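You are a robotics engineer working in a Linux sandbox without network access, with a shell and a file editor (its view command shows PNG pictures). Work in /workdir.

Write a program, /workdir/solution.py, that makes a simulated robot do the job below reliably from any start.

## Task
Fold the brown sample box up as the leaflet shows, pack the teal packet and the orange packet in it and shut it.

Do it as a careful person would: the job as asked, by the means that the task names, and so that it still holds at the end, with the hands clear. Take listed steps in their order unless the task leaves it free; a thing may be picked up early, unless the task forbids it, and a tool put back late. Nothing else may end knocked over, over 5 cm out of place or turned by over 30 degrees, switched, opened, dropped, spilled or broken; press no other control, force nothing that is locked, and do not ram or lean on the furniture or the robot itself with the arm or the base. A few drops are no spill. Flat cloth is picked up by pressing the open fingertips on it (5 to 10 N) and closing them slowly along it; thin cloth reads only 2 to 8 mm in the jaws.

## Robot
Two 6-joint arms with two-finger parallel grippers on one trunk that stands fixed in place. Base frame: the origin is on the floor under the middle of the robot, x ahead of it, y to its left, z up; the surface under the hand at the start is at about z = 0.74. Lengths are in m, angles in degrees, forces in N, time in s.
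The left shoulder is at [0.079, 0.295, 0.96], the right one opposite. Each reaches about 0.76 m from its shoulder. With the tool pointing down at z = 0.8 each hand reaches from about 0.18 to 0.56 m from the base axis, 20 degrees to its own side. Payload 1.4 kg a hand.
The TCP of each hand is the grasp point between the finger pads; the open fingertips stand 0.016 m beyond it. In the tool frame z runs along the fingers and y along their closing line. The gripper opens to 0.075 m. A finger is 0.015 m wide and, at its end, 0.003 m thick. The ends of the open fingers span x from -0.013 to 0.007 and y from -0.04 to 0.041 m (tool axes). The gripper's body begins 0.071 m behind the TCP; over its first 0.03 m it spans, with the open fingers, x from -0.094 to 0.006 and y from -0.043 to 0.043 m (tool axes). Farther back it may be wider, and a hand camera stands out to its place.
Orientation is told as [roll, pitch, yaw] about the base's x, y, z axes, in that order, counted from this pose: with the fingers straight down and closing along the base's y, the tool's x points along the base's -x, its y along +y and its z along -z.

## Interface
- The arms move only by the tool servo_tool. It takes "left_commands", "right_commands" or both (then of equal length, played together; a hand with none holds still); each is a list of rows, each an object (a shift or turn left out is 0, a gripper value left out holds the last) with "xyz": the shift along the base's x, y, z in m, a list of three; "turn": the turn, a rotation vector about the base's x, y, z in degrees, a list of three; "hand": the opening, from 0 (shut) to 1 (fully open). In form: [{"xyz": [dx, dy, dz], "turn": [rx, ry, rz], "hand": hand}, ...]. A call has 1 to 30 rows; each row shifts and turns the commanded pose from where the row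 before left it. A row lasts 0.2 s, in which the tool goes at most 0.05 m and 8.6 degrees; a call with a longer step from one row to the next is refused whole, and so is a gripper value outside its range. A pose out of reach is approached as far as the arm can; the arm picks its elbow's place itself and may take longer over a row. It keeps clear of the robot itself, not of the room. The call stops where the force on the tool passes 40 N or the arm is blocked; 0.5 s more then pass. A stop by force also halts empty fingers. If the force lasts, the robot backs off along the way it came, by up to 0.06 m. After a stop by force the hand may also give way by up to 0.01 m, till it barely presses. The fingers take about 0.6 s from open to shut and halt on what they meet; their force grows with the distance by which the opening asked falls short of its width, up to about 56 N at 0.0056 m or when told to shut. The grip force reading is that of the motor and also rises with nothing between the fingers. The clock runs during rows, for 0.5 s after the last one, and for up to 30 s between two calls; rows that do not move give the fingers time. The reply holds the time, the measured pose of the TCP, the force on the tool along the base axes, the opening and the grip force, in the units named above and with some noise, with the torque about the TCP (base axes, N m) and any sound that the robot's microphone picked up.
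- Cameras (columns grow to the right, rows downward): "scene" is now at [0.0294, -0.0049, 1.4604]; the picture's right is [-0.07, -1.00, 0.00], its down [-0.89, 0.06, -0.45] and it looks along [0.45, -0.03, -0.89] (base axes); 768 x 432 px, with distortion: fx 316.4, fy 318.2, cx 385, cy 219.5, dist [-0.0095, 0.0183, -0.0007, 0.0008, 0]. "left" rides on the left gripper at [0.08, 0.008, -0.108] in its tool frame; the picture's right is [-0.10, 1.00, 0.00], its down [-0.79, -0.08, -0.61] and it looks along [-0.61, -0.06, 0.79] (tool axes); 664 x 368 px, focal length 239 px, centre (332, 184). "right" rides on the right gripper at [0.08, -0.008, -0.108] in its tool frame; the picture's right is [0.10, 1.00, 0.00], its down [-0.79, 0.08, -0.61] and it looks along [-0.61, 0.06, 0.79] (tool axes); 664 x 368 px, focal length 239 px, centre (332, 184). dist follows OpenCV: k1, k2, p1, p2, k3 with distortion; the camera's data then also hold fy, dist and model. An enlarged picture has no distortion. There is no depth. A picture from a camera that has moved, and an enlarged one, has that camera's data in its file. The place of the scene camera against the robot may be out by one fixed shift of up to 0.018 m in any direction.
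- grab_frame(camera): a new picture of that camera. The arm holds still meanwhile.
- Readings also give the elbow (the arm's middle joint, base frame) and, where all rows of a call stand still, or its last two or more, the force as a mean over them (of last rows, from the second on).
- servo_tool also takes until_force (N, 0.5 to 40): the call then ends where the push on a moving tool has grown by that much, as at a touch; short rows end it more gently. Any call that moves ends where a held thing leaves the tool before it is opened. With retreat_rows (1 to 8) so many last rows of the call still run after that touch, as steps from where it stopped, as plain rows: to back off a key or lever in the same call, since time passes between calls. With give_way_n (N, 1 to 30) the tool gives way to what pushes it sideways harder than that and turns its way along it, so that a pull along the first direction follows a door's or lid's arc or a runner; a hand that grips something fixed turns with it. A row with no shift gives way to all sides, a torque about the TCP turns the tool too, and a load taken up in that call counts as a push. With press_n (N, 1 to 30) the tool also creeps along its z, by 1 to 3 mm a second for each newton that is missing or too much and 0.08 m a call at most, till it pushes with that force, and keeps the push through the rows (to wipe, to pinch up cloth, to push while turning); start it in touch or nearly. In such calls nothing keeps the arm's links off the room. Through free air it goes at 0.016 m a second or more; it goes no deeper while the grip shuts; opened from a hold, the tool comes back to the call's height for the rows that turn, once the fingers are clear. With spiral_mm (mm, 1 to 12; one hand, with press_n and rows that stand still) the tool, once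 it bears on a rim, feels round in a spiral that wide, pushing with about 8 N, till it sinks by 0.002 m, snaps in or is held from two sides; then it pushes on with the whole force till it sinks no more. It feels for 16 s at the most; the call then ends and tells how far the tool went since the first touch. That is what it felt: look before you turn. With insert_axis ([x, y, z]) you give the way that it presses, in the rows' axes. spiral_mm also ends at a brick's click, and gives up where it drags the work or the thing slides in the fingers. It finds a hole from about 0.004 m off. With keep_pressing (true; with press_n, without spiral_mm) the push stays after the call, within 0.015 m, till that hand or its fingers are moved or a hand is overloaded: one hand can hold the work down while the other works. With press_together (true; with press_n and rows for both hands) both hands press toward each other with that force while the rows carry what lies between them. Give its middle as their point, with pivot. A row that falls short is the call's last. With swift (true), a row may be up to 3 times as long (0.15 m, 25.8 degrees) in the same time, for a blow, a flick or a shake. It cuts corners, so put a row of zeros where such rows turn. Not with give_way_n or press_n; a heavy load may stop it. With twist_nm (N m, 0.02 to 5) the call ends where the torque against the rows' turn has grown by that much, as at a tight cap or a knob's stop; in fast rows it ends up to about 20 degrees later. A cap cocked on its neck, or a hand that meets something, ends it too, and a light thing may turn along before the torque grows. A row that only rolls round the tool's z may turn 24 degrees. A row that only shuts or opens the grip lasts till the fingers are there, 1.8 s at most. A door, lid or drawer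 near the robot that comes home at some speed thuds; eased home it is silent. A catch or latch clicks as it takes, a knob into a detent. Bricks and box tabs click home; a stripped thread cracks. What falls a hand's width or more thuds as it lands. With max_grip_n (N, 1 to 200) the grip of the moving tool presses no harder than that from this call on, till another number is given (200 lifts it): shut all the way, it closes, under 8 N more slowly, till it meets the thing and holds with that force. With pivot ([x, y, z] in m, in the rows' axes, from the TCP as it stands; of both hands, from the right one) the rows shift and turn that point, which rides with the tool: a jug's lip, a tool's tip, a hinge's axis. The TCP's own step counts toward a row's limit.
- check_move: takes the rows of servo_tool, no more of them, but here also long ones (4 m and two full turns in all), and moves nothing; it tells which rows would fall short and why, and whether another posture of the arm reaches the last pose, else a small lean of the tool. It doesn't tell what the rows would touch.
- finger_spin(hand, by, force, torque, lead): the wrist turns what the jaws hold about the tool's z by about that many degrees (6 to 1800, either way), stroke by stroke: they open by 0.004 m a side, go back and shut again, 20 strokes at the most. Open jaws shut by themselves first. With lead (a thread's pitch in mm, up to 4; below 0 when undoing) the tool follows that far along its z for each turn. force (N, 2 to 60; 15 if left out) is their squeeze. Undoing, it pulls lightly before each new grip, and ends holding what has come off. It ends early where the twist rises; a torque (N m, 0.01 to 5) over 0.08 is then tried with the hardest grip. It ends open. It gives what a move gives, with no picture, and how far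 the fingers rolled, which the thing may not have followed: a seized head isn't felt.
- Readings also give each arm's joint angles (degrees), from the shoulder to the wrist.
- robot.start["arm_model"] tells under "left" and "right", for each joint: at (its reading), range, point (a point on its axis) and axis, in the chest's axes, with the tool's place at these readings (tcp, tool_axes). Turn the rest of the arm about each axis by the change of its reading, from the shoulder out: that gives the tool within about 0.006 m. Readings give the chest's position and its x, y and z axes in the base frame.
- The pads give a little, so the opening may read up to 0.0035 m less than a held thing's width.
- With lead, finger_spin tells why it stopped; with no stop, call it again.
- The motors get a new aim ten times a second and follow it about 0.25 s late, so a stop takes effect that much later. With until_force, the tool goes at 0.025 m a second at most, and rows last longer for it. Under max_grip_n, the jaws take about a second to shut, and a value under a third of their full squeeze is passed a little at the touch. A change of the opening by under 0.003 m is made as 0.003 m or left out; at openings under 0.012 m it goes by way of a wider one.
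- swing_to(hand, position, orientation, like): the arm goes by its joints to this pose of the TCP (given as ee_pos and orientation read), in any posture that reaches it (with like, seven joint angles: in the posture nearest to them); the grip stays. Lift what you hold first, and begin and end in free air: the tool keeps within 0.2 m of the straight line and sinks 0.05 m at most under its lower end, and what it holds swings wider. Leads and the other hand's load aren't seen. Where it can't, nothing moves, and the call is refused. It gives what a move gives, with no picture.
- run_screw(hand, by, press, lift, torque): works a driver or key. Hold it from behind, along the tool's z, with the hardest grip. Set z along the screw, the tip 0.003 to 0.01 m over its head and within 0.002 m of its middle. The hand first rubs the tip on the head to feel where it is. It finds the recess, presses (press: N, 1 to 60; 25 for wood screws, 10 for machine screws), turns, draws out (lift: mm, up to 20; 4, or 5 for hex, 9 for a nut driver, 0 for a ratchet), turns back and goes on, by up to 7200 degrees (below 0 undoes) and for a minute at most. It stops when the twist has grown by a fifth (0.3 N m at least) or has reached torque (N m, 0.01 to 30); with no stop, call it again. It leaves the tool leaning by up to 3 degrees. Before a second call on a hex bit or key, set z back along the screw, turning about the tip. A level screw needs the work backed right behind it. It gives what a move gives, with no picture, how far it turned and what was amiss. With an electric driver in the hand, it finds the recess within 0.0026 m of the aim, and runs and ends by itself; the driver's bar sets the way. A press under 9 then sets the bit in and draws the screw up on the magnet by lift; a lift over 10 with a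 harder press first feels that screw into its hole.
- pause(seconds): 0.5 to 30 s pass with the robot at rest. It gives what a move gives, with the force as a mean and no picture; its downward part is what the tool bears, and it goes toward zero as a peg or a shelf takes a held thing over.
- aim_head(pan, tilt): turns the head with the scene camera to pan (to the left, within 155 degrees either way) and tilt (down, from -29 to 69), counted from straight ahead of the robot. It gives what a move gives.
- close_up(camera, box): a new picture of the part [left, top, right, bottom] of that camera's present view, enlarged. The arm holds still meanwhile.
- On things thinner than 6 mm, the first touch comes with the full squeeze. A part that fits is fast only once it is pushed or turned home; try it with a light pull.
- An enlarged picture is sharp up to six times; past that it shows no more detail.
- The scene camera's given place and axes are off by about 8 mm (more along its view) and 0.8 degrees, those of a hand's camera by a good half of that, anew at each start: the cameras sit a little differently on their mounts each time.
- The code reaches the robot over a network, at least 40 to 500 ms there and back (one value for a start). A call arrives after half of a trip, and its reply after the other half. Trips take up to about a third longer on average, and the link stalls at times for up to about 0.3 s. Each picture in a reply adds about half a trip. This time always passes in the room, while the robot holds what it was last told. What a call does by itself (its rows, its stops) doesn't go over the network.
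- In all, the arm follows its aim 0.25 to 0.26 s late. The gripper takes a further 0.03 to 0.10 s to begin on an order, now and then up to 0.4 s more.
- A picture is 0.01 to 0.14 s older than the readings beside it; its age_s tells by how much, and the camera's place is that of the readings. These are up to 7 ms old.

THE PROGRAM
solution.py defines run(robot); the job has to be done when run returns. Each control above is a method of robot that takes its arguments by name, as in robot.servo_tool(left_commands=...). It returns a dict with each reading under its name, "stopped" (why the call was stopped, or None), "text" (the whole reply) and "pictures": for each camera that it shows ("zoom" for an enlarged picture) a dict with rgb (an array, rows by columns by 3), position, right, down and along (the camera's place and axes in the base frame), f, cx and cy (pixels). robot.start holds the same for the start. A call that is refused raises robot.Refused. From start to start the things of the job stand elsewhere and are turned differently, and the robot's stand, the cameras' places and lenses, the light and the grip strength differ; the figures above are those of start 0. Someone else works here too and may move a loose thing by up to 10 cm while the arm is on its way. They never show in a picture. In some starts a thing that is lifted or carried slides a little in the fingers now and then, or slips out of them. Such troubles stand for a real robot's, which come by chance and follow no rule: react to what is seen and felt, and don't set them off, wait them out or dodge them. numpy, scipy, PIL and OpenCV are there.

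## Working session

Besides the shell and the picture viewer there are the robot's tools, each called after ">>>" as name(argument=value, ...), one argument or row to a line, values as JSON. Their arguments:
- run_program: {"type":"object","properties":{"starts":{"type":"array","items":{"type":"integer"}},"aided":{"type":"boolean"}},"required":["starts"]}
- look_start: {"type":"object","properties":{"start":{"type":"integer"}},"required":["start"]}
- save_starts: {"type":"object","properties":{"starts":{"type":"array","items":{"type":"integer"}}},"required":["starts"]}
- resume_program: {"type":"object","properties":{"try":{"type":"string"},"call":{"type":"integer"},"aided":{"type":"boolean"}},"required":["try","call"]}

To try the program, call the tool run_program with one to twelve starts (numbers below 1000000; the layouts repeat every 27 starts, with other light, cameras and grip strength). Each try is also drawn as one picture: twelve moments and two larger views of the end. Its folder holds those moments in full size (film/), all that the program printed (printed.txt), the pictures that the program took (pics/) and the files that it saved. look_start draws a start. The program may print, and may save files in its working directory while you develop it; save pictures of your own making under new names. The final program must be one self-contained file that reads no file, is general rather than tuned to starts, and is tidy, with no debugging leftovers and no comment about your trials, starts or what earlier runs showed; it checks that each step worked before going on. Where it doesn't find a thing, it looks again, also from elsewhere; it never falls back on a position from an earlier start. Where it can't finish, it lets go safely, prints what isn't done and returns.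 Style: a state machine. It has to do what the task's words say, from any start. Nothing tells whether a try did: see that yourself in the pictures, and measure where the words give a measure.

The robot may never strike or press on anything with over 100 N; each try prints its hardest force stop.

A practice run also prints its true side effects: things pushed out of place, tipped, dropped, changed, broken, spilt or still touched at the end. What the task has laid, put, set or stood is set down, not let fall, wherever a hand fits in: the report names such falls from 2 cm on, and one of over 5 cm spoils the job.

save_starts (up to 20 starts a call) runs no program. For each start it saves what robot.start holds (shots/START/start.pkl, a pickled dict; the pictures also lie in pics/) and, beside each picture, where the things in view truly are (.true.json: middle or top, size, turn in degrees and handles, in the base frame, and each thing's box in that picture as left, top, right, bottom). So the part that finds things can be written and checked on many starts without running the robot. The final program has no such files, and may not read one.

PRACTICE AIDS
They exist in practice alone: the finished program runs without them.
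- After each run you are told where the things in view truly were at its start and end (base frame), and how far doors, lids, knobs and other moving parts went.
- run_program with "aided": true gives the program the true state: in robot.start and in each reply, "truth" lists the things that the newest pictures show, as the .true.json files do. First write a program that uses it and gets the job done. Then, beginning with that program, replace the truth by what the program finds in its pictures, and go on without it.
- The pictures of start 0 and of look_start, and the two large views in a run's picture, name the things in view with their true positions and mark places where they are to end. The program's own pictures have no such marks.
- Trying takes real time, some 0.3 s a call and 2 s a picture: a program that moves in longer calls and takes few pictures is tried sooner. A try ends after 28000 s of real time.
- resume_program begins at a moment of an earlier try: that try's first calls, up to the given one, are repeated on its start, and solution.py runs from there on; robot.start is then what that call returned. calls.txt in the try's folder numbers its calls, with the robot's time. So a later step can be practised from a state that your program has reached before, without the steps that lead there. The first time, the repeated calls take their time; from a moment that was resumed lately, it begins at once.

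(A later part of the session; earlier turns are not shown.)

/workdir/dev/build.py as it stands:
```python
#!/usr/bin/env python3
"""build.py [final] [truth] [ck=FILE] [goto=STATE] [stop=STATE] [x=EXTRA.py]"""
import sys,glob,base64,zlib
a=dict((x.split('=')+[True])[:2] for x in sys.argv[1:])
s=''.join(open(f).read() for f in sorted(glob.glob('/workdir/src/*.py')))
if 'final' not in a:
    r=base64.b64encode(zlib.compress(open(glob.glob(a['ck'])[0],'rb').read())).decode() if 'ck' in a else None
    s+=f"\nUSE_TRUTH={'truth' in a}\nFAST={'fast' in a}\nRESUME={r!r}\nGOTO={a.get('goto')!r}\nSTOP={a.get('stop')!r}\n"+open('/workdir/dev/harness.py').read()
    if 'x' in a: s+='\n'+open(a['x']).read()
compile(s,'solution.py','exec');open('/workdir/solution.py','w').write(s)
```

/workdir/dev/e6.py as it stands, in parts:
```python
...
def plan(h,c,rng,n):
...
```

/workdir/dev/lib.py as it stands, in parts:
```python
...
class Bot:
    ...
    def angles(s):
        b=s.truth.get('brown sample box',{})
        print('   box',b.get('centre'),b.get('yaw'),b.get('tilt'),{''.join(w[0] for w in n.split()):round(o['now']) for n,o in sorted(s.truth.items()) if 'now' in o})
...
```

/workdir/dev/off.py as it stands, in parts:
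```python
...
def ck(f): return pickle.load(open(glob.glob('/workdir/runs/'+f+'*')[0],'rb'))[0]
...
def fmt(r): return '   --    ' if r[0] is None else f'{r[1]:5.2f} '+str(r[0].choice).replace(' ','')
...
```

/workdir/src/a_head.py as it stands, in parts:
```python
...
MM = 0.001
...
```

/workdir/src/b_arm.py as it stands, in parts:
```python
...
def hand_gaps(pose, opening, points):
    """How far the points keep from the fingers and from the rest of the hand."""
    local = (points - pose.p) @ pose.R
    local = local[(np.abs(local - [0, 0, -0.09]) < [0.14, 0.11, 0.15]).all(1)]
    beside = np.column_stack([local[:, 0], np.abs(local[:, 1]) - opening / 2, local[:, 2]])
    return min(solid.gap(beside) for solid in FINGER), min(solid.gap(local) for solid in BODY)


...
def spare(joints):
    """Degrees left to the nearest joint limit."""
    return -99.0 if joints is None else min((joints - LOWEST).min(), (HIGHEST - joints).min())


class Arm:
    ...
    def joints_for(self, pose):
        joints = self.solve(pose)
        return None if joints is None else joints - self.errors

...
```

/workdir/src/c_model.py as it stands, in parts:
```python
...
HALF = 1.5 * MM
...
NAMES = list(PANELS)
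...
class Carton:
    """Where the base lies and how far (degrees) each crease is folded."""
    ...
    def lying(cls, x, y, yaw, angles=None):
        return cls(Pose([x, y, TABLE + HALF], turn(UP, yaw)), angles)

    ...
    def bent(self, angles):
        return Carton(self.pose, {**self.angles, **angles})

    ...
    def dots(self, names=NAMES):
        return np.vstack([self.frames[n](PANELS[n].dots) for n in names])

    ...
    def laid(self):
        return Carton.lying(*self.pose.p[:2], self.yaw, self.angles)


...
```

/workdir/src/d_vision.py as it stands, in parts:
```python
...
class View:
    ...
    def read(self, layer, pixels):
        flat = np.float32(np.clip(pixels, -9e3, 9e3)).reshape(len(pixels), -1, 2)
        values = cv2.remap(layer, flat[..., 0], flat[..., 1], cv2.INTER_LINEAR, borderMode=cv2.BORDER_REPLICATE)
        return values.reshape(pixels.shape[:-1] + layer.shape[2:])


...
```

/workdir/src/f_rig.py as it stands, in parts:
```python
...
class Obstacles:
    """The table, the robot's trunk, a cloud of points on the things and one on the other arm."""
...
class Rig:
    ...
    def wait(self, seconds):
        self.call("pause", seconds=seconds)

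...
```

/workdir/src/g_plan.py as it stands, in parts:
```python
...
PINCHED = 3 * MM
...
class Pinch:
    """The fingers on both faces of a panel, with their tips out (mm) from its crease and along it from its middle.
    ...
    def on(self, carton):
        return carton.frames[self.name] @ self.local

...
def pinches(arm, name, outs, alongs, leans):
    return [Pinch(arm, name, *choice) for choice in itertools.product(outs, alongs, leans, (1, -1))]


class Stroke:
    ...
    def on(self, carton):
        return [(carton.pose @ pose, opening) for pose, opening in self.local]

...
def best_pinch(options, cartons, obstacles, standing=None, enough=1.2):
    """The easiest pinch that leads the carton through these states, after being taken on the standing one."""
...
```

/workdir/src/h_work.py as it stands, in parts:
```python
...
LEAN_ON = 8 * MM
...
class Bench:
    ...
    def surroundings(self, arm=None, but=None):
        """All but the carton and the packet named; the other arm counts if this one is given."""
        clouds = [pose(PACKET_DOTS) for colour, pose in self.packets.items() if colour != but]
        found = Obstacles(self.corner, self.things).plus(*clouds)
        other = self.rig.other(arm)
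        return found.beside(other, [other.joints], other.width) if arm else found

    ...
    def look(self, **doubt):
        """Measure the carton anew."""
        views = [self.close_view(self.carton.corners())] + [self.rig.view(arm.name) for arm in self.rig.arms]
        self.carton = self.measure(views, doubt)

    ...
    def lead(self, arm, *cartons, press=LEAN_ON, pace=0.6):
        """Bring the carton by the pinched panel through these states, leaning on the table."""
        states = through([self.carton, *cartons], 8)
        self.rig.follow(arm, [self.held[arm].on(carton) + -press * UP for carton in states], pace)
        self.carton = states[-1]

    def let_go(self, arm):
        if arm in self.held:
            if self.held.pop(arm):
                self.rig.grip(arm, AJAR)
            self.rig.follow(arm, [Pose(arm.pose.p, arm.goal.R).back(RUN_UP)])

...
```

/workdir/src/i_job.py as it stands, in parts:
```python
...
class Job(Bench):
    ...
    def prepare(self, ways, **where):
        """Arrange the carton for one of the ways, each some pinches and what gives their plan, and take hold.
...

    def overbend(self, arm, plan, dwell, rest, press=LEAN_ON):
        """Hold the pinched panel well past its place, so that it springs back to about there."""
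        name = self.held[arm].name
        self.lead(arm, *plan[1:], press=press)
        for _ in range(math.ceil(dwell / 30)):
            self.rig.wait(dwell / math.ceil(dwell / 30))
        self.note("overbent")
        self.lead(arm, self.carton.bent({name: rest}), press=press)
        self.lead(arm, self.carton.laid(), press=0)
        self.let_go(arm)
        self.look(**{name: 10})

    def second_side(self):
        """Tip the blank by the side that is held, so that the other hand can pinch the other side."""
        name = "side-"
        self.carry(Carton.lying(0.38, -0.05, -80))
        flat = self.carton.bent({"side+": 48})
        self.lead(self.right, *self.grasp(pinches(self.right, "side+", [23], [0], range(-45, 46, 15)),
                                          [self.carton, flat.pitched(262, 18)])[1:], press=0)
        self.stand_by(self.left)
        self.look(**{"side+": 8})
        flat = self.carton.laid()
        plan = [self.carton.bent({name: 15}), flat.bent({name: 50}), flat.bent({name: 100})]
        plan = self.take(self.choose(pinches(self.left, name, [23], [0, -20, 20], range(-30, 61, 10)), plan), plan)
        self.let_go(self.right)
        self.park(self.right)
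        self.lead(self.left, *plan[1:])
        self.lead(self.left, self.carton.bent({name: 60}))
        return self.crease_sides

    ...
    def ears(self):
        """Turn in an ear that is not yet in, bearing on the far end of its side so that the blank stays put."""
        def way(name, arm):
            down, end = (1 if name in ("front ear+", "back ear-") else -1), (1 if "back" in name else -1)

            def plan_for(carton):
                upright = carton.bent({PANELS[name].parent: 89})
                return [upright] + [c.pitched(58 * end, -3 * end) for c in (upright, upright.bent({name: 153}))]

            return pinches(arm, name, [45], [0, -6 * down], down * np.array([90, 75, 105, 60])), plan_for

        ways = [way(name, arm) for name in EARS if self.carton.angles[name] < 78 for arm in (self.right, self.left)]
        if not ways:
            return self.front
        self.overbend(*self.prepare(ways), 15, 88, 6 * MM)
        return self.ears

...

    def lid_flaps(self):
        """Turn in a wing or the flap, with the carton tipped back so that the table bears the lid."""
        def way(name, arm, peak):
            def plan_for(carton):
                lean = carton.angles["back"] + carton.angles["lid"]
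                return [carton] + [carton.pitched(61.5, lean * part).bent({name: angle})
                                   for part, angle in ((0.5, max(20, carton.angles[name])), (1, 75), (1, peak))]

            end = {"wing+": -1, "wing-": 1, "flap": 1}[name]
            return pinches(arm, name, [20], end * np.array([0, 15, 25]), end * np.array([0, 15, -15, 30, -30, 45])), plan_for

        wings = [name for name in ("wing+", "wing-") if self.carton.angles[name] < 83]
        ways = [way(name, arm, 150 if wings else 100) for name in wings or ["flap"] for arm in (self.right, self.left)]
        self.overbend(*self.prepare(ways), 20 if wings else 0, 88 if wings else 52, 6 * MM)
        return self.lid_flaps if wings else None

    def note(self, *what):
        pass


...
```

```bash
cd /workdir; cat > dev/e1.py <<'E'
exec(open('/workdir/dev/off.py').read())
j=ck('046_start0/ck_0339')
c0=j.carton.bent({'back':50})
def way(name, arm, peak):
    end = {"wing+": -1, "wing-": 1, "flap": 1}[name]
    return pinches(arm, name, [24], end * np.array([10, 20]), end * np.array([0, 15, -15, 30, -30, 45,60])), lambda c:[c,c.bent({name:peak})]
ob=Obstacles((0.2,-0.18))
for x,y in ((.38,-.08),(.38,0.02),(.46,-.05)):
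  print(x,y)
  for yaw in range(-180,180,30):
    out=[]
    for name,peak,other in (('wing+',148,{'wing-':88}),('wing-',148,{'wing+':88}),('flap',100,{'wing+':88,'wing-':88})):
      c=Carton.lying(x,y,yaw,{**c0.angles,**other})
      for arm in (j.left,j.right):
        o,pf=way(name,arm,peak);out.append(fmt(best_pinch(o,pf(c),ob,c,1.0)).ljust(23))
    print(f'{yaw:5d}',*out)
E
time python3 dev/e1.py
```

```text
0.38 -0.08
 -180    --                      --                      --                      --                      --                    1.20 (24,10,-15,1)    
 -150    --                      --                      --                      --                      --                    2.00 (24,10,-30,1)    
 -120    --                      --                      --                      --                      --                      --                  
  -90    --                      --                      --                      --                      --                      --                  
  -60    --                      --                      --                      --                    1.23 (24,20,60,-1)        --                  
  -30    --                      --                      --                      --                    2.00 (24,10,30,-1)        --                  
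    0    --                      --                      --                      --                    1.24 (24,10,45,-1)        --                  
   30    --                      --                      --                      --                      --                      --                  
   60    --                      --                      --                      --                      --                      --                  
   90    --                      --                      --                      --                      --                      --                  
  120    --                      --                      --                   -0.49 (24,10,-30,1)        --                      --                  
  150    --                      --                      --                      --                      --                      --                  
0.38 0.02
 -180    --                      --                      --                      --                      --                    0.44 (24,10,-30,1)    
 -150    --                      --                      --                      --                      --                    1.48 (24,10,-15,1)    
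 -120    --                      --                      --                      --                      --                      --                  
  -90    --                      --                      --                      --                      --                      --                  
  -60    --                      --                      --                      --                    1.23 (24,20,60,-1)        --                  
  -30    --                      --                      --                      --                    2.00 (24,10,30,-1)        --                  
    0    --                      --                      --                      --                    1.67 (24,10,30,-1)        --                  
   30    --                      --                      --                      --                      --                      --                  
   60 -0.49 (24,-10,30,-1)       --                      --                      --                      --                      --                  
   90    --                      --                      --                      --                      --                      --                  
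  120    --                      --                      --                   -0.49 (24,10,-30,1)        --                      --                  
  150    --                      --                      --                      --                      --                      --                  
0.46 -0.05
 -180    --                      --                      --                      --                      --                    2.00 (24,10,-30,1)    
 -150    --                      --                      --                      --                      --                    2.00 (24,10,-30,1)    
 -120    --                      --                      --                      --                      --                      --                  
  -90    --                      --                      --                      --                      --                      --                  
  -60    --                      --                      --                      --                    0.83 (24,10,60,-1)        --                  
  -30    --                      --                      --                      --                    2.00 (24,10,30,-1)        --                  
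    0    --                      --                      --                      --                    2.00 (24,10,45,-1)        --                  
   30    --                      --                      --                      --                      --                   -0.38 (24,20,45,-1)    
   60    --                      --                      --                      --                      --                      --                  
   90    --                      --                      --                      --                      --                      --                  
  120    --                      --                      --                   -0.49 (24,10,-30,1)        --                      --                  
  150    --                      --                      --                      --                      --                      --                  
real	0m2.412s
user	0m2.536s
sys	0m0.060s
```

```bash
cd /workdir; cat > dev/e1.py <<'E'
exec(open('/workdir/dev/off.py').read())
j=ck('046_start0/ck_0339')
c0=j.carton.bent({'back':50})
ob=Obstacles((0.0,-1))
c=Carton.lying(.4,0,-90,{**c0.angles,'wing-':88})
print('collision: max angle by lean/out/along/flip')
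for out,al in ((20,0),(24,0),(24,-20),(28,-15),(28,15)):
  for flip in (1,-1):
    row=[]
    for lean in (45,30,15,0,-15,-30,-45,-60,-75,-90):
        p=Pinch(j.right,'wing+',out,al,lean,flip);m=0
        for a in range(90,165,2):
            cc=c.bent({'wing+':a});g=hand_gaps(p.on(cc),PINCHED,cc.dots([n for n in NAMES if n!='wing+']))
            if min(g)<HALF+.001: break
            m=a
        row.append(m)
    print(out,al,flip,row)
print('kinematic: feasible wing range containing 148')
for x,y in ((.36,-.05),(.46,-.05)):
 for back in (0,50,85):
  print(x,y,'back',back)
  for yaw in range(-180,180,30):
    c=Carton.lying(x,y,yaw,{**c0.angles,'back':back});row=[]
    for arm in (j.left,j.right):
      best=(999,)
      for lean in (30,15,0,-15,-30,-45):
        for flip in (1,-1):
            p=Pinch(arm,'wing+',24,-10,lean,flip);m=999
            for a in range(148,-5,-4):
                if spare(arm.joints_for(p.on(c.bent({'wing+':a}))))<5: break
                m=a
            best=min(best,(m,lean,flip))
      row.append(str(best if best[0]<100 else '-').ljust(18))
    if row[0][0]+row[1][0]!='--': print(f'{yaw:5d}',*row)
E
time python3 dev/e1.py
```

```text
collision: max angle by lean/out/along/flip
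20 0 1 [114, 140, 144, 142, 0, 0, 0, 0, 0, 0]
20 0 -1 [144, 144, 144, 140, 0, 0, 0, 0, 0, 0]
24 0 1 [120, 144, 144, 142, 144, 0, 0, 0, 0, 0]
24 0 -1 [144, 144, 144, 142, 0, 0, 0, 0, 0, 0]
24 -20 1 [124, 146, 150, 144, 144, 0, 0, 0, 0, 0]
24 -20 -1 [144, 144, 144, 142, 136, 0, 0, 0, 0, 0]
28 -15 1 [130, 148, 144, 144, 144, 0, 0, 0, 0, 0]
28 -15 -1 [144, 144, 144, 142, 136, 0, 0, 0, 0, 0]
28 15 1 [120, 144, 144, 138, 0, 0, 0, 0, 0, 0]
28 15 -1 [144, 144, 142, 136, 0, 0, 0, 0, 0, 0]
kinematic: feasible wing range containing 148
0.36 -0.05 back 0
 -150 (0, -45, 1)        -                 
 -120 (76, -45, 1)       -                 
  -90 (88, -45, 1)       (16, -45, 1)      
  -60 (88, -45, -1)      (-4, -45, 1)      
  -30 (88, -45, 1)       (40, -45, 1)      
    0 (68, 0, 1)         (68, -45, 1)      
   30 (24, 30, -1)       (64, -45, -1)     
   60 (4, 15, -1)        (72, -30, -1)     
   90 -                  (60, 0, -1)       
  120 -                  (28, 15, -1)      
  150 -                  (0, 15, -1)       
0.36 -0.05 back 50
 -150 (24, -15, 1)       -                 
 -120 (40, -30, 1)       -                 
  -90 (72, -15, 1)       -                 
  -60 (88, -15, 1)       (24, 0, 1)        
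  -30 (92, 30, 1)        (44, -15, 1)      
    0 (96, 30, -1)       (64, -15, 1)      
   30 -                  (80, 0, 1)        
   60 -                  (80, 30, 1)       
   90 -                  (80, 30, -1)      
  120 -                  (56, 30, -1)      
  150 -                  (-4, 30, -1)      
0.36 -0.05 back 85
 -150 (16, 30, 1)        -                 
 -120 (44, 15, 1)        -                 
  -90 (68, 15, 1)        -                 
  -60 (92, 15, 1)        (12, 30, 1)       
  -30 -                  (40, 30, 1)       
    0 -                  (60, 30, 1)       
   30 -                  (84, 30, 1)       
0.46 -0.05 back 0
  -60 -                  (32, -45, 1)      
  -30 -                  (88, -45, 1)      
    0 (76, 30, 1)        (92, -45, 1)      
   30 (40, 30, -1)       (92, -45, -1)     
   60 (12, 15, -1)       (84, -15, 1)      
   90 -                  (60, 15, -1)      
  120 -                  (12, 30, -1)      
  150 -                  (8, 15, -1)       
0.46 -0.05 back 50
 -120 (48, -30, 1)       -                 
  -90 (72, -30, 1)       -                 
  -60 (92, -30, 1)       (24, -30, 1)      
  -30 -                  (60, -15, 1)      
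    0 -                  (80, -15, 1)      
   30 -                  (92, -15, 1)      
   60 -                  (92, 30, 1)       
   90 -                  (96, 30, -1)      
0.46 -0.05 back 85
 -120 (44, 0, 1)         -                 
  -90 (68, 0, 1)         -                 
  -60 (92, 0, 1)         (28, 15, 1)       
  -30 -                  (52, 15, 1)       
    0 -                  (76, 15, 1)       
real	0m2.751s
user	0m2.861s
sys	0m0.060s
```

```bash
cd /workdir; cat > dev/e1.py <<'E'
exec(open('/workdir/dev/off.py').read())
j=ck('046_start0/ck_0339')
c0=j.carton.bent({'back':50})
def way(name, arm, first, peak):
    end = {"wing+": 1, "wing-": -1, "flap": 1}[name]
    return pinches(arm, name, [22], -end * np.array([20,5]), end * np.array([15,0,30,-15,45,-30])), lambda c:[c.bent({name:first}),c.bent({name:peak})]
ob=Obstacles((0.2,-0.18))
for x,y in ((.34,-.06),(.38,-.08),(.38,0.02),(.44,-.05)):
  print(x,y,'  columns: L,R for (0,20->143) (0,12->105) (52->143) flap(0,12->100)')
  for yaw in range(-180,15,15):
    out=[]
    for name,now,first,peak,other in (('wing+',0,20,143,{'wing-':88}),('wing+',0,12,105,{'wing-':88}),('wing+',52,52,143,{'wing-':88}),('flap',0,12,100,{'wing+':88,'wing-':88})):
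      c=Carton.lying(x,y,yaw,{**c0.angles,**other,name:now})
      for arm in (j.left,j.right):
        o,pf=way(name,arm,first,peak);r=best_pinch(o,pf(c),ob,c,1.0);out.append(f'{r[1]:5.2f}' if r[0] else '  -  ')
      out.append('|')
    print(f'{yaw:5d}',*out)
E
time python3 dev/e1.py
```

```text
0.34 -0.06   columns: L,R for (0,20->143) (0,12->105) (52->143) flap(0,12->100)
 -180   -     -   |   -     -   |   -     -   |   -    0.95 |
 -165   -     -   |   -     -   |   -     -   |   -    2.00 |
 -150   -     -   |   -   -0.64 |   -   -0.59 |   -    2.00 |
 -135   -     -   |   -    2.00 |   -     -   |   -    2.00 |
 -120   -     -   |   -    2.00 | -0.62   -   |   -   -0.61 |
 -105   -     -   |   -    2.00 |   -     -   |   -     -   |
  -90   -   -0.77 |   -    1.71 |   -   -0.77 |   -     -   |
  -75   -    0.49 |   -     -   |   -    0.49 |   -     -   |
  -60   -     -   |   -     -   |   -    0.56 |  2.00   -   |
  -45   -     -   |   -     -   |   -    0.56 |  2.00   -   |
  -30   -     -   |   -     -   |   -    0.49 |  2.00   -   |
  -15   -     -   |   -     -   |   -     -   |  1.47   -   |
    0   -     -   |   -     -   |   -     -   |   -     -   |
0.38 -0.08   columns: L,R for (0,20->143) (0,12->105) (52->143) flap(0,12->100)
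 -180   -     -   |   -     -   |   -     -   |   -    1.19 |
 -165   -     -   |   -     -   |   -   -0.74 |   -    2.00 |
 -150   -     -   |   -    2.00 |   -     -   |   -    2.00 |
 -135   -     -   |   -    2.00 | -0.43   -   |   -    1.48 |
 -120   -     -   |   -    2.00 |   -     -   |   -     -   |
 -105   -     -   |   -    2.00 |   -     -   |   -     -   |
  -90   -    0.49 |   -    0.73 |   -    0.49 |   -     -   |
  -75   -    0.24 |   -     -   |   -    0.49 |   -     -   |
  -60   -     -   |   -     -   |   -    0.56 |  2.00   -   |
  -45   -     -   |   -     -   |   -    0.49 |  2.00   -   |
  -30   -     -   |   -     -   |   -    0.49 |  1.75   -   |
  -15   -     -   |   -     -   |   -     -   |  2.00   -   |
    0   -     -   |   -     -   |   -     -   |  0.23   -   |
0.38 0.02   columns: L,R for (0,20->143) (0,12->105) (52->143) flap(0,12->100)
 -180   -     -   |   -     -   |   -     -   |   -    0.65 |
 -165   -     -   |   -     -   |   -     -   |   -    2.00 |
 -150   -     -   |   -    2.00 |   -     -   |   -    1.85 |
 -135   -     -   |   -    1.78 |  0.49   -   |   -    2.00 |
 -120   -     -   |   -    2.00 |  0.49   -   |   -     -   |
 -105   -     -   |   -    2.00 |  0.30   -   |   -     -   |
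  -90   -     -   |   -    2.00 |   -     -   |   -     -   |
  -75   -   -0.02 |   -    0.73 |   -    0.49 |   -     -   |
  -60   -   -0.02 |   -     -   |   -    0.49 |  2.00   -   |
  -45   -     -   |   -     -   |   -    0.49 |  2.00   -   |
  -30   -     -   |   -     -   |   -    0.49 |  1.83   -   |
  -15   -     -   |   -     -   |   -     -   |  1.86   -   |
    0   -     -   |   -     -   |   -     -   |  1.61   -   |
0.44 -0.05   columns: L,R for (0,20->143) (0,12->105) (52->143) flap(0,12->100)
 -180   -     -   |   -     -   |   -     -   |   -    2.00 |
 -165   -     -   |   -    1.71 |   -     -   |   -    2.00 |
 -150   -     -   |   -    1.22 |  0.49   -   |   -    2.00 |
 -135   -     -   |   -    2.00 |  0.49   -   |   -     -   |
 -120   -     -   |   -    2.00 |   -     -   |   -     -   |
 -105   -     -   |   -    2.00 |   -     -   |   -     -   |
  -90   -     -   |   -    0.77 |   -     -   |   -     -   |
  -75   -    0.49 |   -     -   |   -    0.49 |   -     -   |
  -60   -     -   |   -     -   |   -    0.49 |   -     -   |
  -45   -     -   |   -     -   |   -    0.49 |  2.00   -   |
  -30   -     -   |   -     -   |   -     -   |  2.00   -   |
  -15   -     -   |   -     -   |   -     -   |  2.00   -   |
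    0   -     -   |   -     -   |   -     -   |  2.00   -   |
real	0m4.027s
user	0m4.133s
sys	0m0.057s
```

```bash
cd /workdir; python3 - <<'E'
p='src/i_job.py';s=open(p).read()
a=s.index("    def lid_flaps(");b=s.index("    def note(")
s=s[:a]+'''    def lid_way(self, name, arm, peak):
        end = -1 if name == "wing-" else 1
        return (pinches(arm, name, [22], -end * np.array([20, 5]), end * np.array([15, 0, 30, -15, 45, -30])),
                lambda carton: [carton.bent({name: max(12, carton.angles[name])}), carton.bent({name: peak})])

    def wings(self):
        """Raise each wing, then overbend it with a new grip until it stays square to the lid."""
        for low, peak, most, dwell in ((35, 105, 115, 0), (83, 140, 153, 60)):
            ways = [self.lid_way(name, arm, peak) for name in ("wing+", "wing-") if self.carton.angles[name] < low
                    for arm in (self.right, self.left)]
            if ways:
                self.overbend(*self.prepare(ways, yaws=range(-150, -29, 15)), most, dwell, 3 * MM)
                return self.wings
        return self.flap

    def flap(self):
        ways = [self.lid_way("flap", arm, 100) for arm in (self.right, self.left)]
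        self.overbend(*self.prepare(ways, yaws=range(-180, 1, 15)), 100, 0, 3 * MM)
        return None

'''+s[b:]
a=s.index("    def overbend(");b=s.index("    def second_side(")
s=s[:a]+'''    def overbend(self, arm, plan, most, dwell, press=LEAN_ON):
        """Hold the pinched panel well past its place, as far as there is room, so that it springs back to there."""
        pinch, last = self.held[arm], plan[-1]
        for angle in np.arange(last.angles[pinch.name], most + 1, 2):
            if best_pinch([pinch], [plan[-1], last.bent({pinch.name: angle})], self.surroundings(arm))[1] < 0.05:
                break
            last = last.bent({pinch.name: angle})
        self.lead(arm, *plan[1:], last, press=press)
        for _ in range(dwell // 15):
            self.rig.wait(15)
        self.note("overbent", last.angles[pinch.name])
        self.lead(arm, last.bent({pinch.name: last.angles[pinch.name] * (0.58 if dwell else 0.5)}), press=press)
        self.lead(arm, self.carton.laid(), press=0)
        self.let_go(arm)
        self.look(**{pinch.name: 10})

'''+s[b:]
s=s.replace("self.overbend(*self.prepare(ways), 15, 88, 6 * MM)","self.overbend(*self.prepare(ways), 153, 15, 6 * MM)")
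open(p,'w').write(s)
E
python3 dev/build.py truth fast ck=runs/046_start0/ck_0339* goto=back
```

```text
(no output)
```

>>> resume_program(
  try="046_start0",
  call=339,
  aided=true,
)

```text
start 0: the program ran to its end; ended at 907 s after 34 calls; force stops 0; side effects: none; picture: runs/047_start0/film.png
truly, at the start (base frame, m): brown sample box middle [0.386, -0.034, 0.741], turned -114.0 degrees; teal packet middle [0.317, 0.179, 0.749], turned -1.0 degrees; brown sample box inside top [0.388, -0.035, 0.743], turned -114.0 degrees; orange packet middle [0.532, 0.175, 0.749], turned -48.0 degrees; brown sample box right side middle [0.348, -0.122, 0.741], turned to -0.0 degrees (shut 90.0, open 0.0); brown sample box right front ear middle [0.268, -0.086, 0.741], turned to -0.0 degrees (shut 90.0, open 0.0); spool of white cord middle [0.45, 0.31, 0.763], turned 180.0 degrees; brown sample box front wall middle [0.308, 0.0, 0.741], turned to -0.0 degrees (shut 90.0, open 0.0); brown sample box wall top middle [0.283, 0.011, 0.741], turned to -0.0 degrees (shut 90.0, open 0.0); brown sample box right back ear middle [0.426, -0.156, 0.741], turned to 0.0 degrees (shut 90.0, open 0.0); brown sample box inner wall middle [0.258, 0.022, 0.741], turned to 0.0 degrees (shut 90.0, open 0.0); brown sample box left front ear middle [0.345, 0.088, 0.741], turned to -0.0 degrees (shut 90.0, open 0.0); brown sample box back wall middle [0.465, -0.069, 0.741], turned to -0.0 degrees (shut 90.0, open 0.0); brown sample box left side middle [0.425, 0.053, 0.741], turned to -0.0 degrees (shut 90.0, open 0.0); brown sample box left back ear middle [0.503, 0.019, 0.741], turned to 0.0 degrees (shut 90.0, open 0.0); brown sample box right lid wing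 middle [0.507, -0.18, 0.741], turned to 0.0 degrees (shut 90.0, open 0.0)
truly, at the end (base frame, m): brown sample box middle [0.38, -0.065, 0.742], turned -135.0 degrees; teal packet middle [0.317, 0.179, 0.749], turned -1.0 degrees; orange packet middle [0.532, 0.175, 0.749], turned -48.0 degrees; brown sample box right side middle [0.33, -0.115, 0.766], turned to 90.4 degrees (shut 90.0, open 0.0); brown sample box right front ear middle [0.309, -0.053, 0.765], turned to 89.6 degrees (shut 90.0, open 0.0); brown sample box wall top middle [0.339, -0.024, 0.79], turned to 81.5 degrees (shut 90.0, open 0.0); brown sample box right back ear middle [0.39, -0.138, 0.765], turned to 89.0 degrees (shut 90.0, open 0.0); brown sample box inner wall middle [0.342, -0.026, 0.767], turned to 97.5 degrees (shut 90.0, open 0.0); brown sample box front wall middle [0.337, -0.021, 0.766], turned to 89.5 degrees (shut 90.0, open 0.0); brown sample box back wall middle [0.437, -0.122, 0.756], turned to 37.7 degrees (shut 90.0, open 0.0); brown sample box left back ear middle [0.454, -0.075, 0.766], turned to 88.7 degrees (shut 90.0, open 0.0); brown sample box left side middle [0.431, -0.014, 0.766], turned to 88.8 degrees (shut 90.0, open 0.0); brown sample box right lid wing middle [0.424, -0.228, 0.808], turned to 1.3 degrees (shut 90.0, open 0.0); brown sample box lid middle [0.482, -0.167, 0.806], turned to 0.3 degrees (shut 90.0, open 0.0); brown sample box left lid wing middle [0.544, -0.109, 0.807], turned to 0.2 degrees (shut 90.0, open 0.0); brown sample box lid flap middle [0.524, -0.21, 0.852], turned to 0.7 degrees (shut 90.0, open 0.0)
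truly, parts that move: brown sample box right side turns from 90 (shut) to 0 (open) degrees: -0 at the start, -0 to 90.4 on the way, 90.4 at the end; brown sample box right front ear turns from 90 (shut) to 0 (open) degrees: -0 at the start, -0 to 90.9 on the way, 89.6 at the end; brown sample box front wall turns from 90 (shut) to 0 (open) degrees: -0 at the start, -0 to 90.6 on the way, 89.5 at the end; brown sample box wall top turns from 90 (shut) to 0 (open) degrees: -0 at the start, -0 to 81.5 on the way, 81.5 at the end; brown sample box right back ear turns from 90 (shut) to 0 (open) degrees: 0 at the start, 0 to 89 on the way, 89 at the end; brown sample box inner wall turns from 90 (shut) to 0 (open) degrees: 0 at the start, 0 to 101.3 on the way, 97.5 at the end; brown sample box left front ear turns from 90 (shut) to 0 (open) degrees: -0 at the start, -0 to -0 on the way, -0 at the end; brown sample box back wall turns from 90 (shut) to 0 (open) degrees: -0 at the start, -0.3 to 79.2 on the way, 37.7 at the end
 [339 t=832] arrange (array([ 0.38 , -0.061]), -135) 1.4 
 [339 t=832] pinch right side+ 2.0 (23, 0, 0, 1) 
 [341] look d=0mm (0.476,-0.057,0.741) yaw -149.1 tilt 0.0 s+=89 fe+=90 be+=86 s-=89 fe-=90 be-=87 f=90 t=82 i=98 w+=1
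 [353 t=857] pinch right side+ 1.4 (23, -25, -45, 1) 
 [357] look d=4mm (0.383,-0.064,0.741) yaw -135.5 tilt 0.0 s+=90 fe+=90 be+=86 s-=89 fe-=90 be-=87 f=90 t=82 i=98 w+=1
 [370 t=897] rolled | T (0.427,-0.094,0.812) yaw -137.1 tilt 88.6 s+=90 fe+=90 be+=89 s-=89 fe-=90 be-=89 f=90 t=82 i=98 b=79 l=9 w+=1
 [373] look d=3mm (0.380,-0.065,0.741) yaw -135.1 tilt 0.0 s+=90 fe+=90 be+=89 s-=89 fe-=90 be-=89 f=90 t=82 i=98 b=38 w+=1
Traceback (most recent call last):
  File "solution.py", line 1744, in run
    state=state()
  File "solution.py", line 1611, in back
    return self.lid_flaps
           ^^^^^^^^^^^^^^
AttributeError: 'Job' object has no attribute 'lid_flaps'
     l err [-3.8  0.8 -6. ] [0.4 1.  0.2] w 0.0749 F [2.0, 0.7, 0.4]
     r err [-2.1 -2.4 16. ] [-0.9  0.6  0.5] w 0.0339 F [-0.5, -2.6, -3.4]
```

```bash
cd /workdir; sed -i 's/return self.lid_flaps$/return self.wings/' src/i_job.py; python3 - <<'E'
exec(open('/workdir/dev/off.py').read())
print(glob.glob('/workdir/runs/047_start0/*'))
E
python3 dev/build.py truth fast ck=runs/046_start0/ck_0339* goto=back
```

```text
['/workdir/runs/047_start0/film', '/workdir/runs/047_start0/calls.txt', '/workdir/runs/047_start0/solution.py', '/workdir/runs/047_start0/printed.txt', '/workdir/runs/047_start0/film.png']
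```

>>> resume_program(
  try="046_start0",
  call=339,
  aided=true,
)

```text
start 0: the program ran to its end; ended at 927 s after 47 calls; force stops 0; side effects: none; picture: runs/048_start0/film.png
truly, at the start (base frame, m): brown sample box middle [0.386, -0.034, 0.741], turned -114.0 degrees; teal packet middle [0.317, 0.179, 0.749], turned -1.0 degrees; brown sample box inside top [0.388, -0.035, 0.743], turned -114.0 degrees; orange packet middle [0.532, 0.175, 0.749], turned -48.0 degrees; brown sample box right side middle [0.348, -0.122, 0.741], turned to -0.0 degrees (shut 90.0, open 0.0); brown sample box right front ear middle [0.268, -0.086, 0.741], turned to -0.0 degrees (shut 90.0, open 0.0); spool of white cord middle [0.45, 0.31, 0.763], turned 180.0 degrees; brown sample box front wall middle [0.308, 0.0, 0.741], turned to -0.0 degrees (shut 90.0, open 0.0); brown sample box wall top middle [0.283, 0.011, 0.741], turned to -0.0 degrees (shut 90.0, open 0.0); brown sample box right back ear middle [0.426, -0.156, 0.741], turned to 0.0 degrees (shut 90.0, open 0.0); brown sample box inner wall middle [0.258, 0.022, 0.741], turned to 0.0 degrees (shut 90.0, open 0.0); brown sample box left front ear middle [0.345, 0.088, 0.741], turned to -0.0 degrees (shut 90.0, open 0.0); brown sample box back wall middle [0.465, -0.069, 0.741], turned to -0.0 degrees (shut 90.0, open 0.0); brown sample box left side middle [0.425, 0.053, 0.741], turned to -0.0 degrees (shut 90.0, open 0.0); brown sample box left back ear middle [0.503, 0.019, 0.741], turned to 0.0 degrees (shut 90.0, open 0.0); brown sample box right lid wing middle [0.507, -0.18, 0.741], turned to 0.0 degrees (shut 90.0, open 0.0)
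truly, at the end (base frame, m): brown sample box middle [0.385, -0.064, 0.741], turned -127.0 degrees; teal packet middle [0.317, 0.179, 0.749], turned -1.0 degrees; brown sample box inside top [0.386, -0.065, 0.743], turned -127.0 degrees; orange packet middle [0.532, 0.175, 0.749], turned -48.0 degrees; brown sample box right lid wing middle [0.45, -0.22, 0.807], turned to 1.2 degrees (shut 90.0, open 0.0); brown sample box lid middle [0.5, -0.152, 0.805], turned to 0.1 degrees (shut 90.0, open 0.0); brown sample box lid flap middle [0.548, -0.188, 0.851], turned to 0.7 degrees (shut 90.0, open 0.0); brown sample box right back ear middle [0.405, -0.135, 0.765], turned to 88.9 degrees (shut 90.0, open 0.0); brown sample box back wall middle [0.449, -0.113, 0.756], turned to 37.3 degrees (shut 90.0, open 0.0); brown sample box right side middle [0.342, -0.121, 0.766], turned to 90.3 degrees (shut 90.0, open 0.0); brown sample box left back ear middle [0.459, -0.064, 0.766], turned to 88.7 degrees (shut 90.0, open 0.0); brown sample box left lid wing middle [0.553, -0.086, 0.807], turned to 0.2 degrees (shut 90.0, open 0.0); brown sample box right front ear middle [0.313, -0.062, 0.765], turned to 89.6 degrees (shut 90.0, open 0.0); brown sample box wall top middle [0.338, -0.028, 0.79], turned to 81.6 degrees (shut 90.0, open 0.0); brown sample box inner wall middle [0.341, -0.031, 0.767], turned to 97.5 degrees (shut 90.0, open 0.0); brown sample box front wall middle [0.336, -0.026, 0.766], turned to 89.5 degrees (shut 90.0, open 0.0)
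truly, parts that move: brown sample box right side turns from 90 (shut) to 0 (open) degrees: -0 at the start, -0 to 90.3 on the way, 90.3 at the end; brown sample box right front ear turns from 90 (shut) to 0 (open) degrees: -0 at the start, -0 to 89.6 on the way, 89.6 at the end; brown sample box front wall turns from 90 (shut) to 0 (open) degrees: -0 at the start, -0 to 89.5 on the way, 89.5 at the end; brown sample box wall top turns from 90 (shut) to 0 (open) degrees: -0 at the start, -0 to 81.6 on the way, 81.6 at the end; brown sample box right back ear turns from 90 (shut) to 0 (open) degrees: 0 at the start, 0 to 88.9 on the way, 88.9 at the end; brown sample box inner wall turns from 90 (shut) to 0 (open) degrees: 0 at the start, 0 to 97.5 on the way, 97.5 at the end; brown sample box left front ear turns from 90 (shut) to 0 (open) degrees: -0 at the start, -0 to -0 on the way, -0 at the end; brown sample box back wall turns from 90 (shut) to 0 (open) degrees: -0 at the start, -0.2 to 79.3 on the way, 37.3 at the end
 [339 t=832] arrange (array([ 0.38 , -0.061]), -135) 1.4 
 [339 t=832] pinch right side+ 2.0 (23, 0, 0, 1) 
 [341] look d=0mm (0.476,-0.057,0.741) yaw -149.1 tilt 0.0 s+=89 fe+=90 be+=86 s-=89 fe-=90 be-=87 f=90 t=82 i=98 w+=1
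 [353 t=857] pinch right side+ 1.4 (23, -25, -45, 1) 
 [357] look d=4mm (0.383,-0.064,0.741) yaw -136.0 tilt 0.0 s+=90 fe+=90 be+=86 s-=89 fe-=90 be-=87 f=90 t=82 i=98 w+=1
 [370 t=897] rolled | T (0.427,-0.094,0.811) yaw -137.6 tilt 88.0 s+=90 fe+=90 be+=89 s-=89 fe-=90 be-=89 f=90 t=82 i=98 b=79 l=9 w+=1
 [373] look d=1mm (0.382,-0.065,0.741) yaw -135.5 tilt 0.0 s+=90 fe+=90 be+=89 s-=89 fe-=90 be-=89 f=90 t=82 i=98 b=38 w+=1
=== 373 t=906 wings
 [373 t=906] pinch right wing+ 2.0 (22, -20, 15, 1) 
 [375] look d=0mm (0.382,-0.065,0.741) yaw -135.5 tilt 0.0 s+=90 fe+=90 be+=89 s-=89 fe-=90 be-=89 f=90 t=82 i=98 b=38 w+=1
Traceback (most recent call last):
  File "solution.py", line 1744, in run
    state=state()
  File "solution.py", line 1624, in wings
    self.overbend(*self.prepare(ways, yaws=range(-150, -29, 15)), most, dwell, 3 * MM)
                   ~~~~~~~~~~~~^^^^^^^^^^^^^^^^^^^^^^^^^^^^^^^^^
  File "solution.py", line 1457, in prepare
    return options[0].arm, self.grasp(options, plan_for(self.carton))
                           ~~~~~~~~~~^^^^^^^^^^^^^^^^^^^^^^^^^^^^^^^^
  File "solution.py", line 1284, in grasp
    return self.take(self.choose(options, plan, obstacles, least), plan)
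           ~~~~~~~~~^^^^^^^^^^^^^^^^^^^^^^^^^^^^^^^^^^^^^^^^^^^^^^^^^^^^
  File "solution.py", line 1272, in take
    raise Trouble(f"the {arm.name} fingers did not close on the {pinch.name}")
sol.Trouble: the right fingers did not close on the wing+
     l err [-4.6  1.2 -6. ] [0.2 1.  0.2] w 0.0749 F [1.6, 1.7, 0.7]
     r err [ 3.2 -0.6 16.6] [-0.3 -1.1  0.1] w 0.0 F [-2.3, 0.6, 2.0]
```

View /workdir/runs/048_start0/film.png

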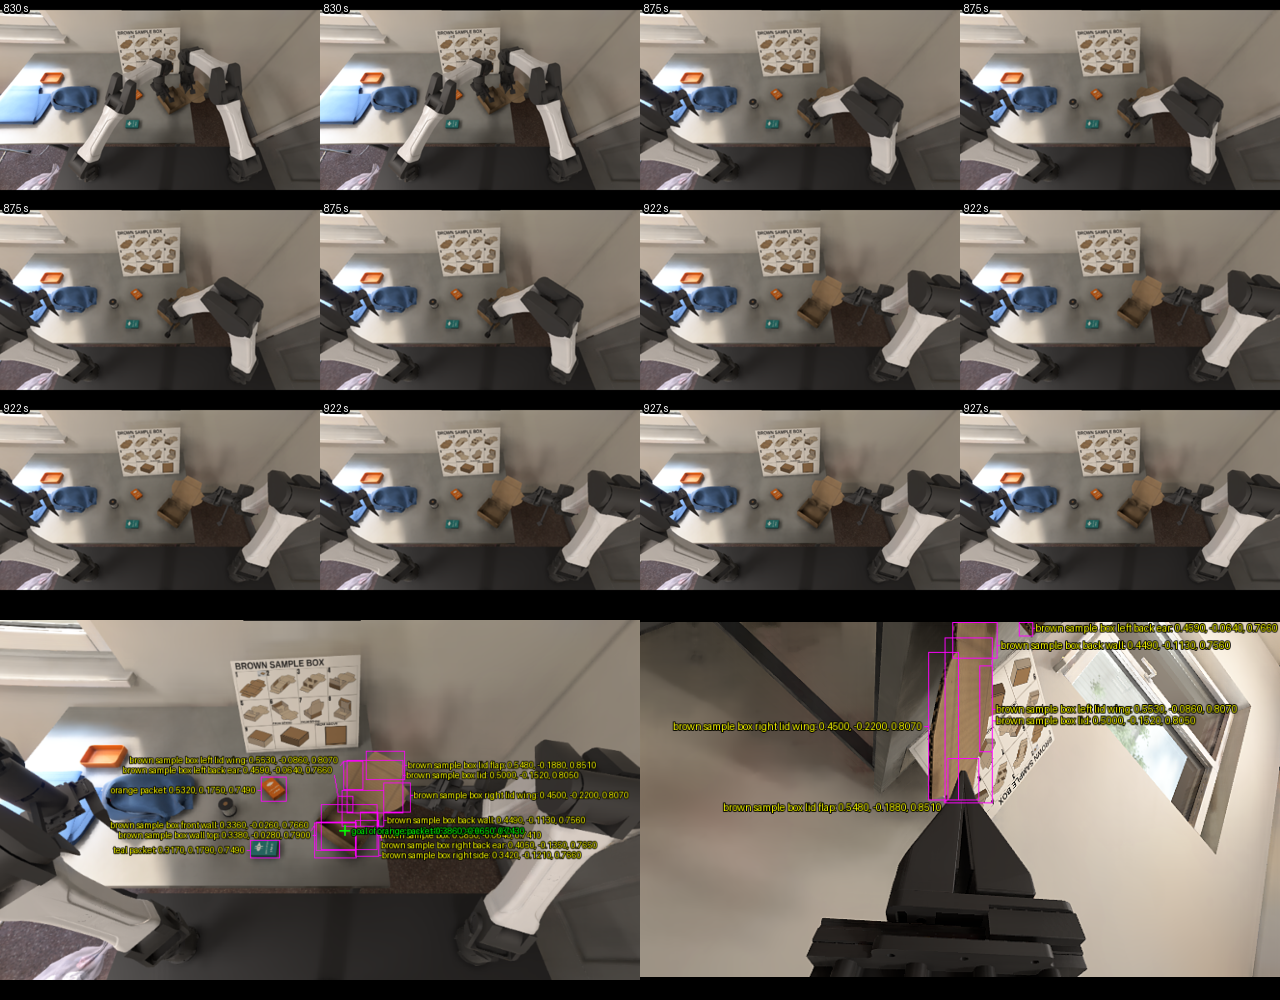

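```bash
cd /workdir; python3 - <<'E'
exec(open('/workdir/dev/off.py').read())
for f in ('024_start0/ck_0048','032_start0/ck_0164','041_start0/ck_0298','046_start0/ck_0339','048_start0/ck_0373'):
    j=ck(f)
    for a in j.rig.arms: print(f,a.name,a.edges.round(2).tolist(),a.way.round(1),(a.joints-a.wanted).round(2),a.joints.round(0))
E
tail -14 runs/048_start0/calls.txt
```

```text
024_start0/ck_0048 left [[-0.25, -0.85, -0.55, -0.5, -0.5, -0.35], [0.25, 0.85, 0.55, 0.5, 0.5, 0.35]] [ 1. -1.  1. -1. -1. -1.] [ 0.16 -0.55  1.18 -0.74  0.   -0.04] [45.  9. 96. 73.  0.  5.]
024_start0/ck_0048 right [[-0.25, -0.85, -0.55, -0.5, -0.5, -0.35], [0.25, 0.85, 0.55, 0.5, 0.5, 0.35]] [-1. -1. -1.  1.  1. -1.] [-0.11  0.54 -1.17  0.54  0.1  -0.01] [-45.  11.  94.  75.   0.  -5.]
032_start0/ck_0164 left [[-0.36, -0.75, -0.51, -0.56, -0.45, -0.37], [-0.02, 0.79, 0.3, 0.11, 0.73, 0.17]] [ 1.   1.  -1.   0.9 -0.9  0.8] [-0.47  0.19 -0.09 -0.4  -0.1  -0.38] [45. 10. 95. 74. -0.  5.]
032_start0/ck_0164 right [[0.04, -0.07, -0.42, -0.84, -0.53, -0.15], [0.34, 0.72, 0.27, -0.09, 0.22, 0.63]] [ 1.  -1.  -0.3  1.  -1.   1. ] [-0.03  1.14 -0.36 -0.46  0.02  0.2 ] [ 38.  14. 133.   9. -21.  54.]
041_start0/ck_0298 left [[-0.36, -1.47, -0.77, 0.38, -0.26, -0.37], [0.19, 0.27, 0.63, 0.08, 0.33, 0.21]] [ 1. -1.  1. -1.  1. -1.] [ 0.15 -1.54  0.8   0.69  0.52 -0.45] [45.  8. 96. 75.  1.  5.]
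041_start0/ck_0298 right [[0.26, -1.61, -0.98, 0.18, -0.45, -0.16], [0.28, 0.67, -0.02, 0.57, 0.6, 0.2]] [-1. -1. -1.  1. -1. -1.] [ 0.33 -0.69  0.78 -1.49  0.17  0.32] [  18.   39.   98.   47.   45. -104.]
046_start0/ck_0339 left [[-0.13, -0.52, -0.81, -0.93, 0.08, -0.11], [0.31, 1.34, 0.97, 0.36, 0.66, 0.35]] [-0.7 -0.9 -1.   1.  -1.   0.2] [ 0.06 -1.69  0.92 -0.67 -0.66  0.35] [-34.  64.  37.  77.  -1. -63.]
046_start0/ck_0339 right [[-0.09, -1.88, 0.34, -0.62, -0.45, -0.16], [-0.12, 0.19, 1.41, -0.11, 0.49, 0.04]] [ 0.1 -1.  -1.   1.  -1.   0.3] [ 0.04 -1.16 -4.17  4.27 -0.07 -0.22] [19. 56. 56. 65. -0. 23.]
048_start0/ck_0373 left [[-0.13, -0.52, -0.81, -0.93, 0.08, -0.11], [0.31, 1.34, 0.97, 0.36, 0.66, 0.35]] [ 1. -1.  1. -1.  1.  1.] [ 0.31  0.15  1.36 -0.89  0.87  0.11] [45. 10. 96. 73.  1.  5.]
048_start0/ck_0373 right [[-0.6, 0.21, 0.65, -1.7, -0.3, -0.4], [-0.25, 2.05, 1.75, -0.7, 0.32, 0.01]] [ 1. -1. -1.  1.  1.  1.] [-0.29 -1.65 -1.07  3.53 -0.28 -0.59] [ 53.  23. 118.  45. -45. 107.]
373 906.4 s servo_tool
374 907.5 s servo_tool
375 913.9 s servo_tool
376 914.9 s servo_tool
377 915.9 s servo_tool
378 917.0 s servo_tool
379 918.0 s servo_tool
380 919.0 s servo_tool
381 920.8 s servo_tool
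382 921.9 s servo_tool
383 922.9 s servo_tool
384 923.9 s servo_tool
385 925.0 s servo_tool
386 926.4 s servo_tool
```

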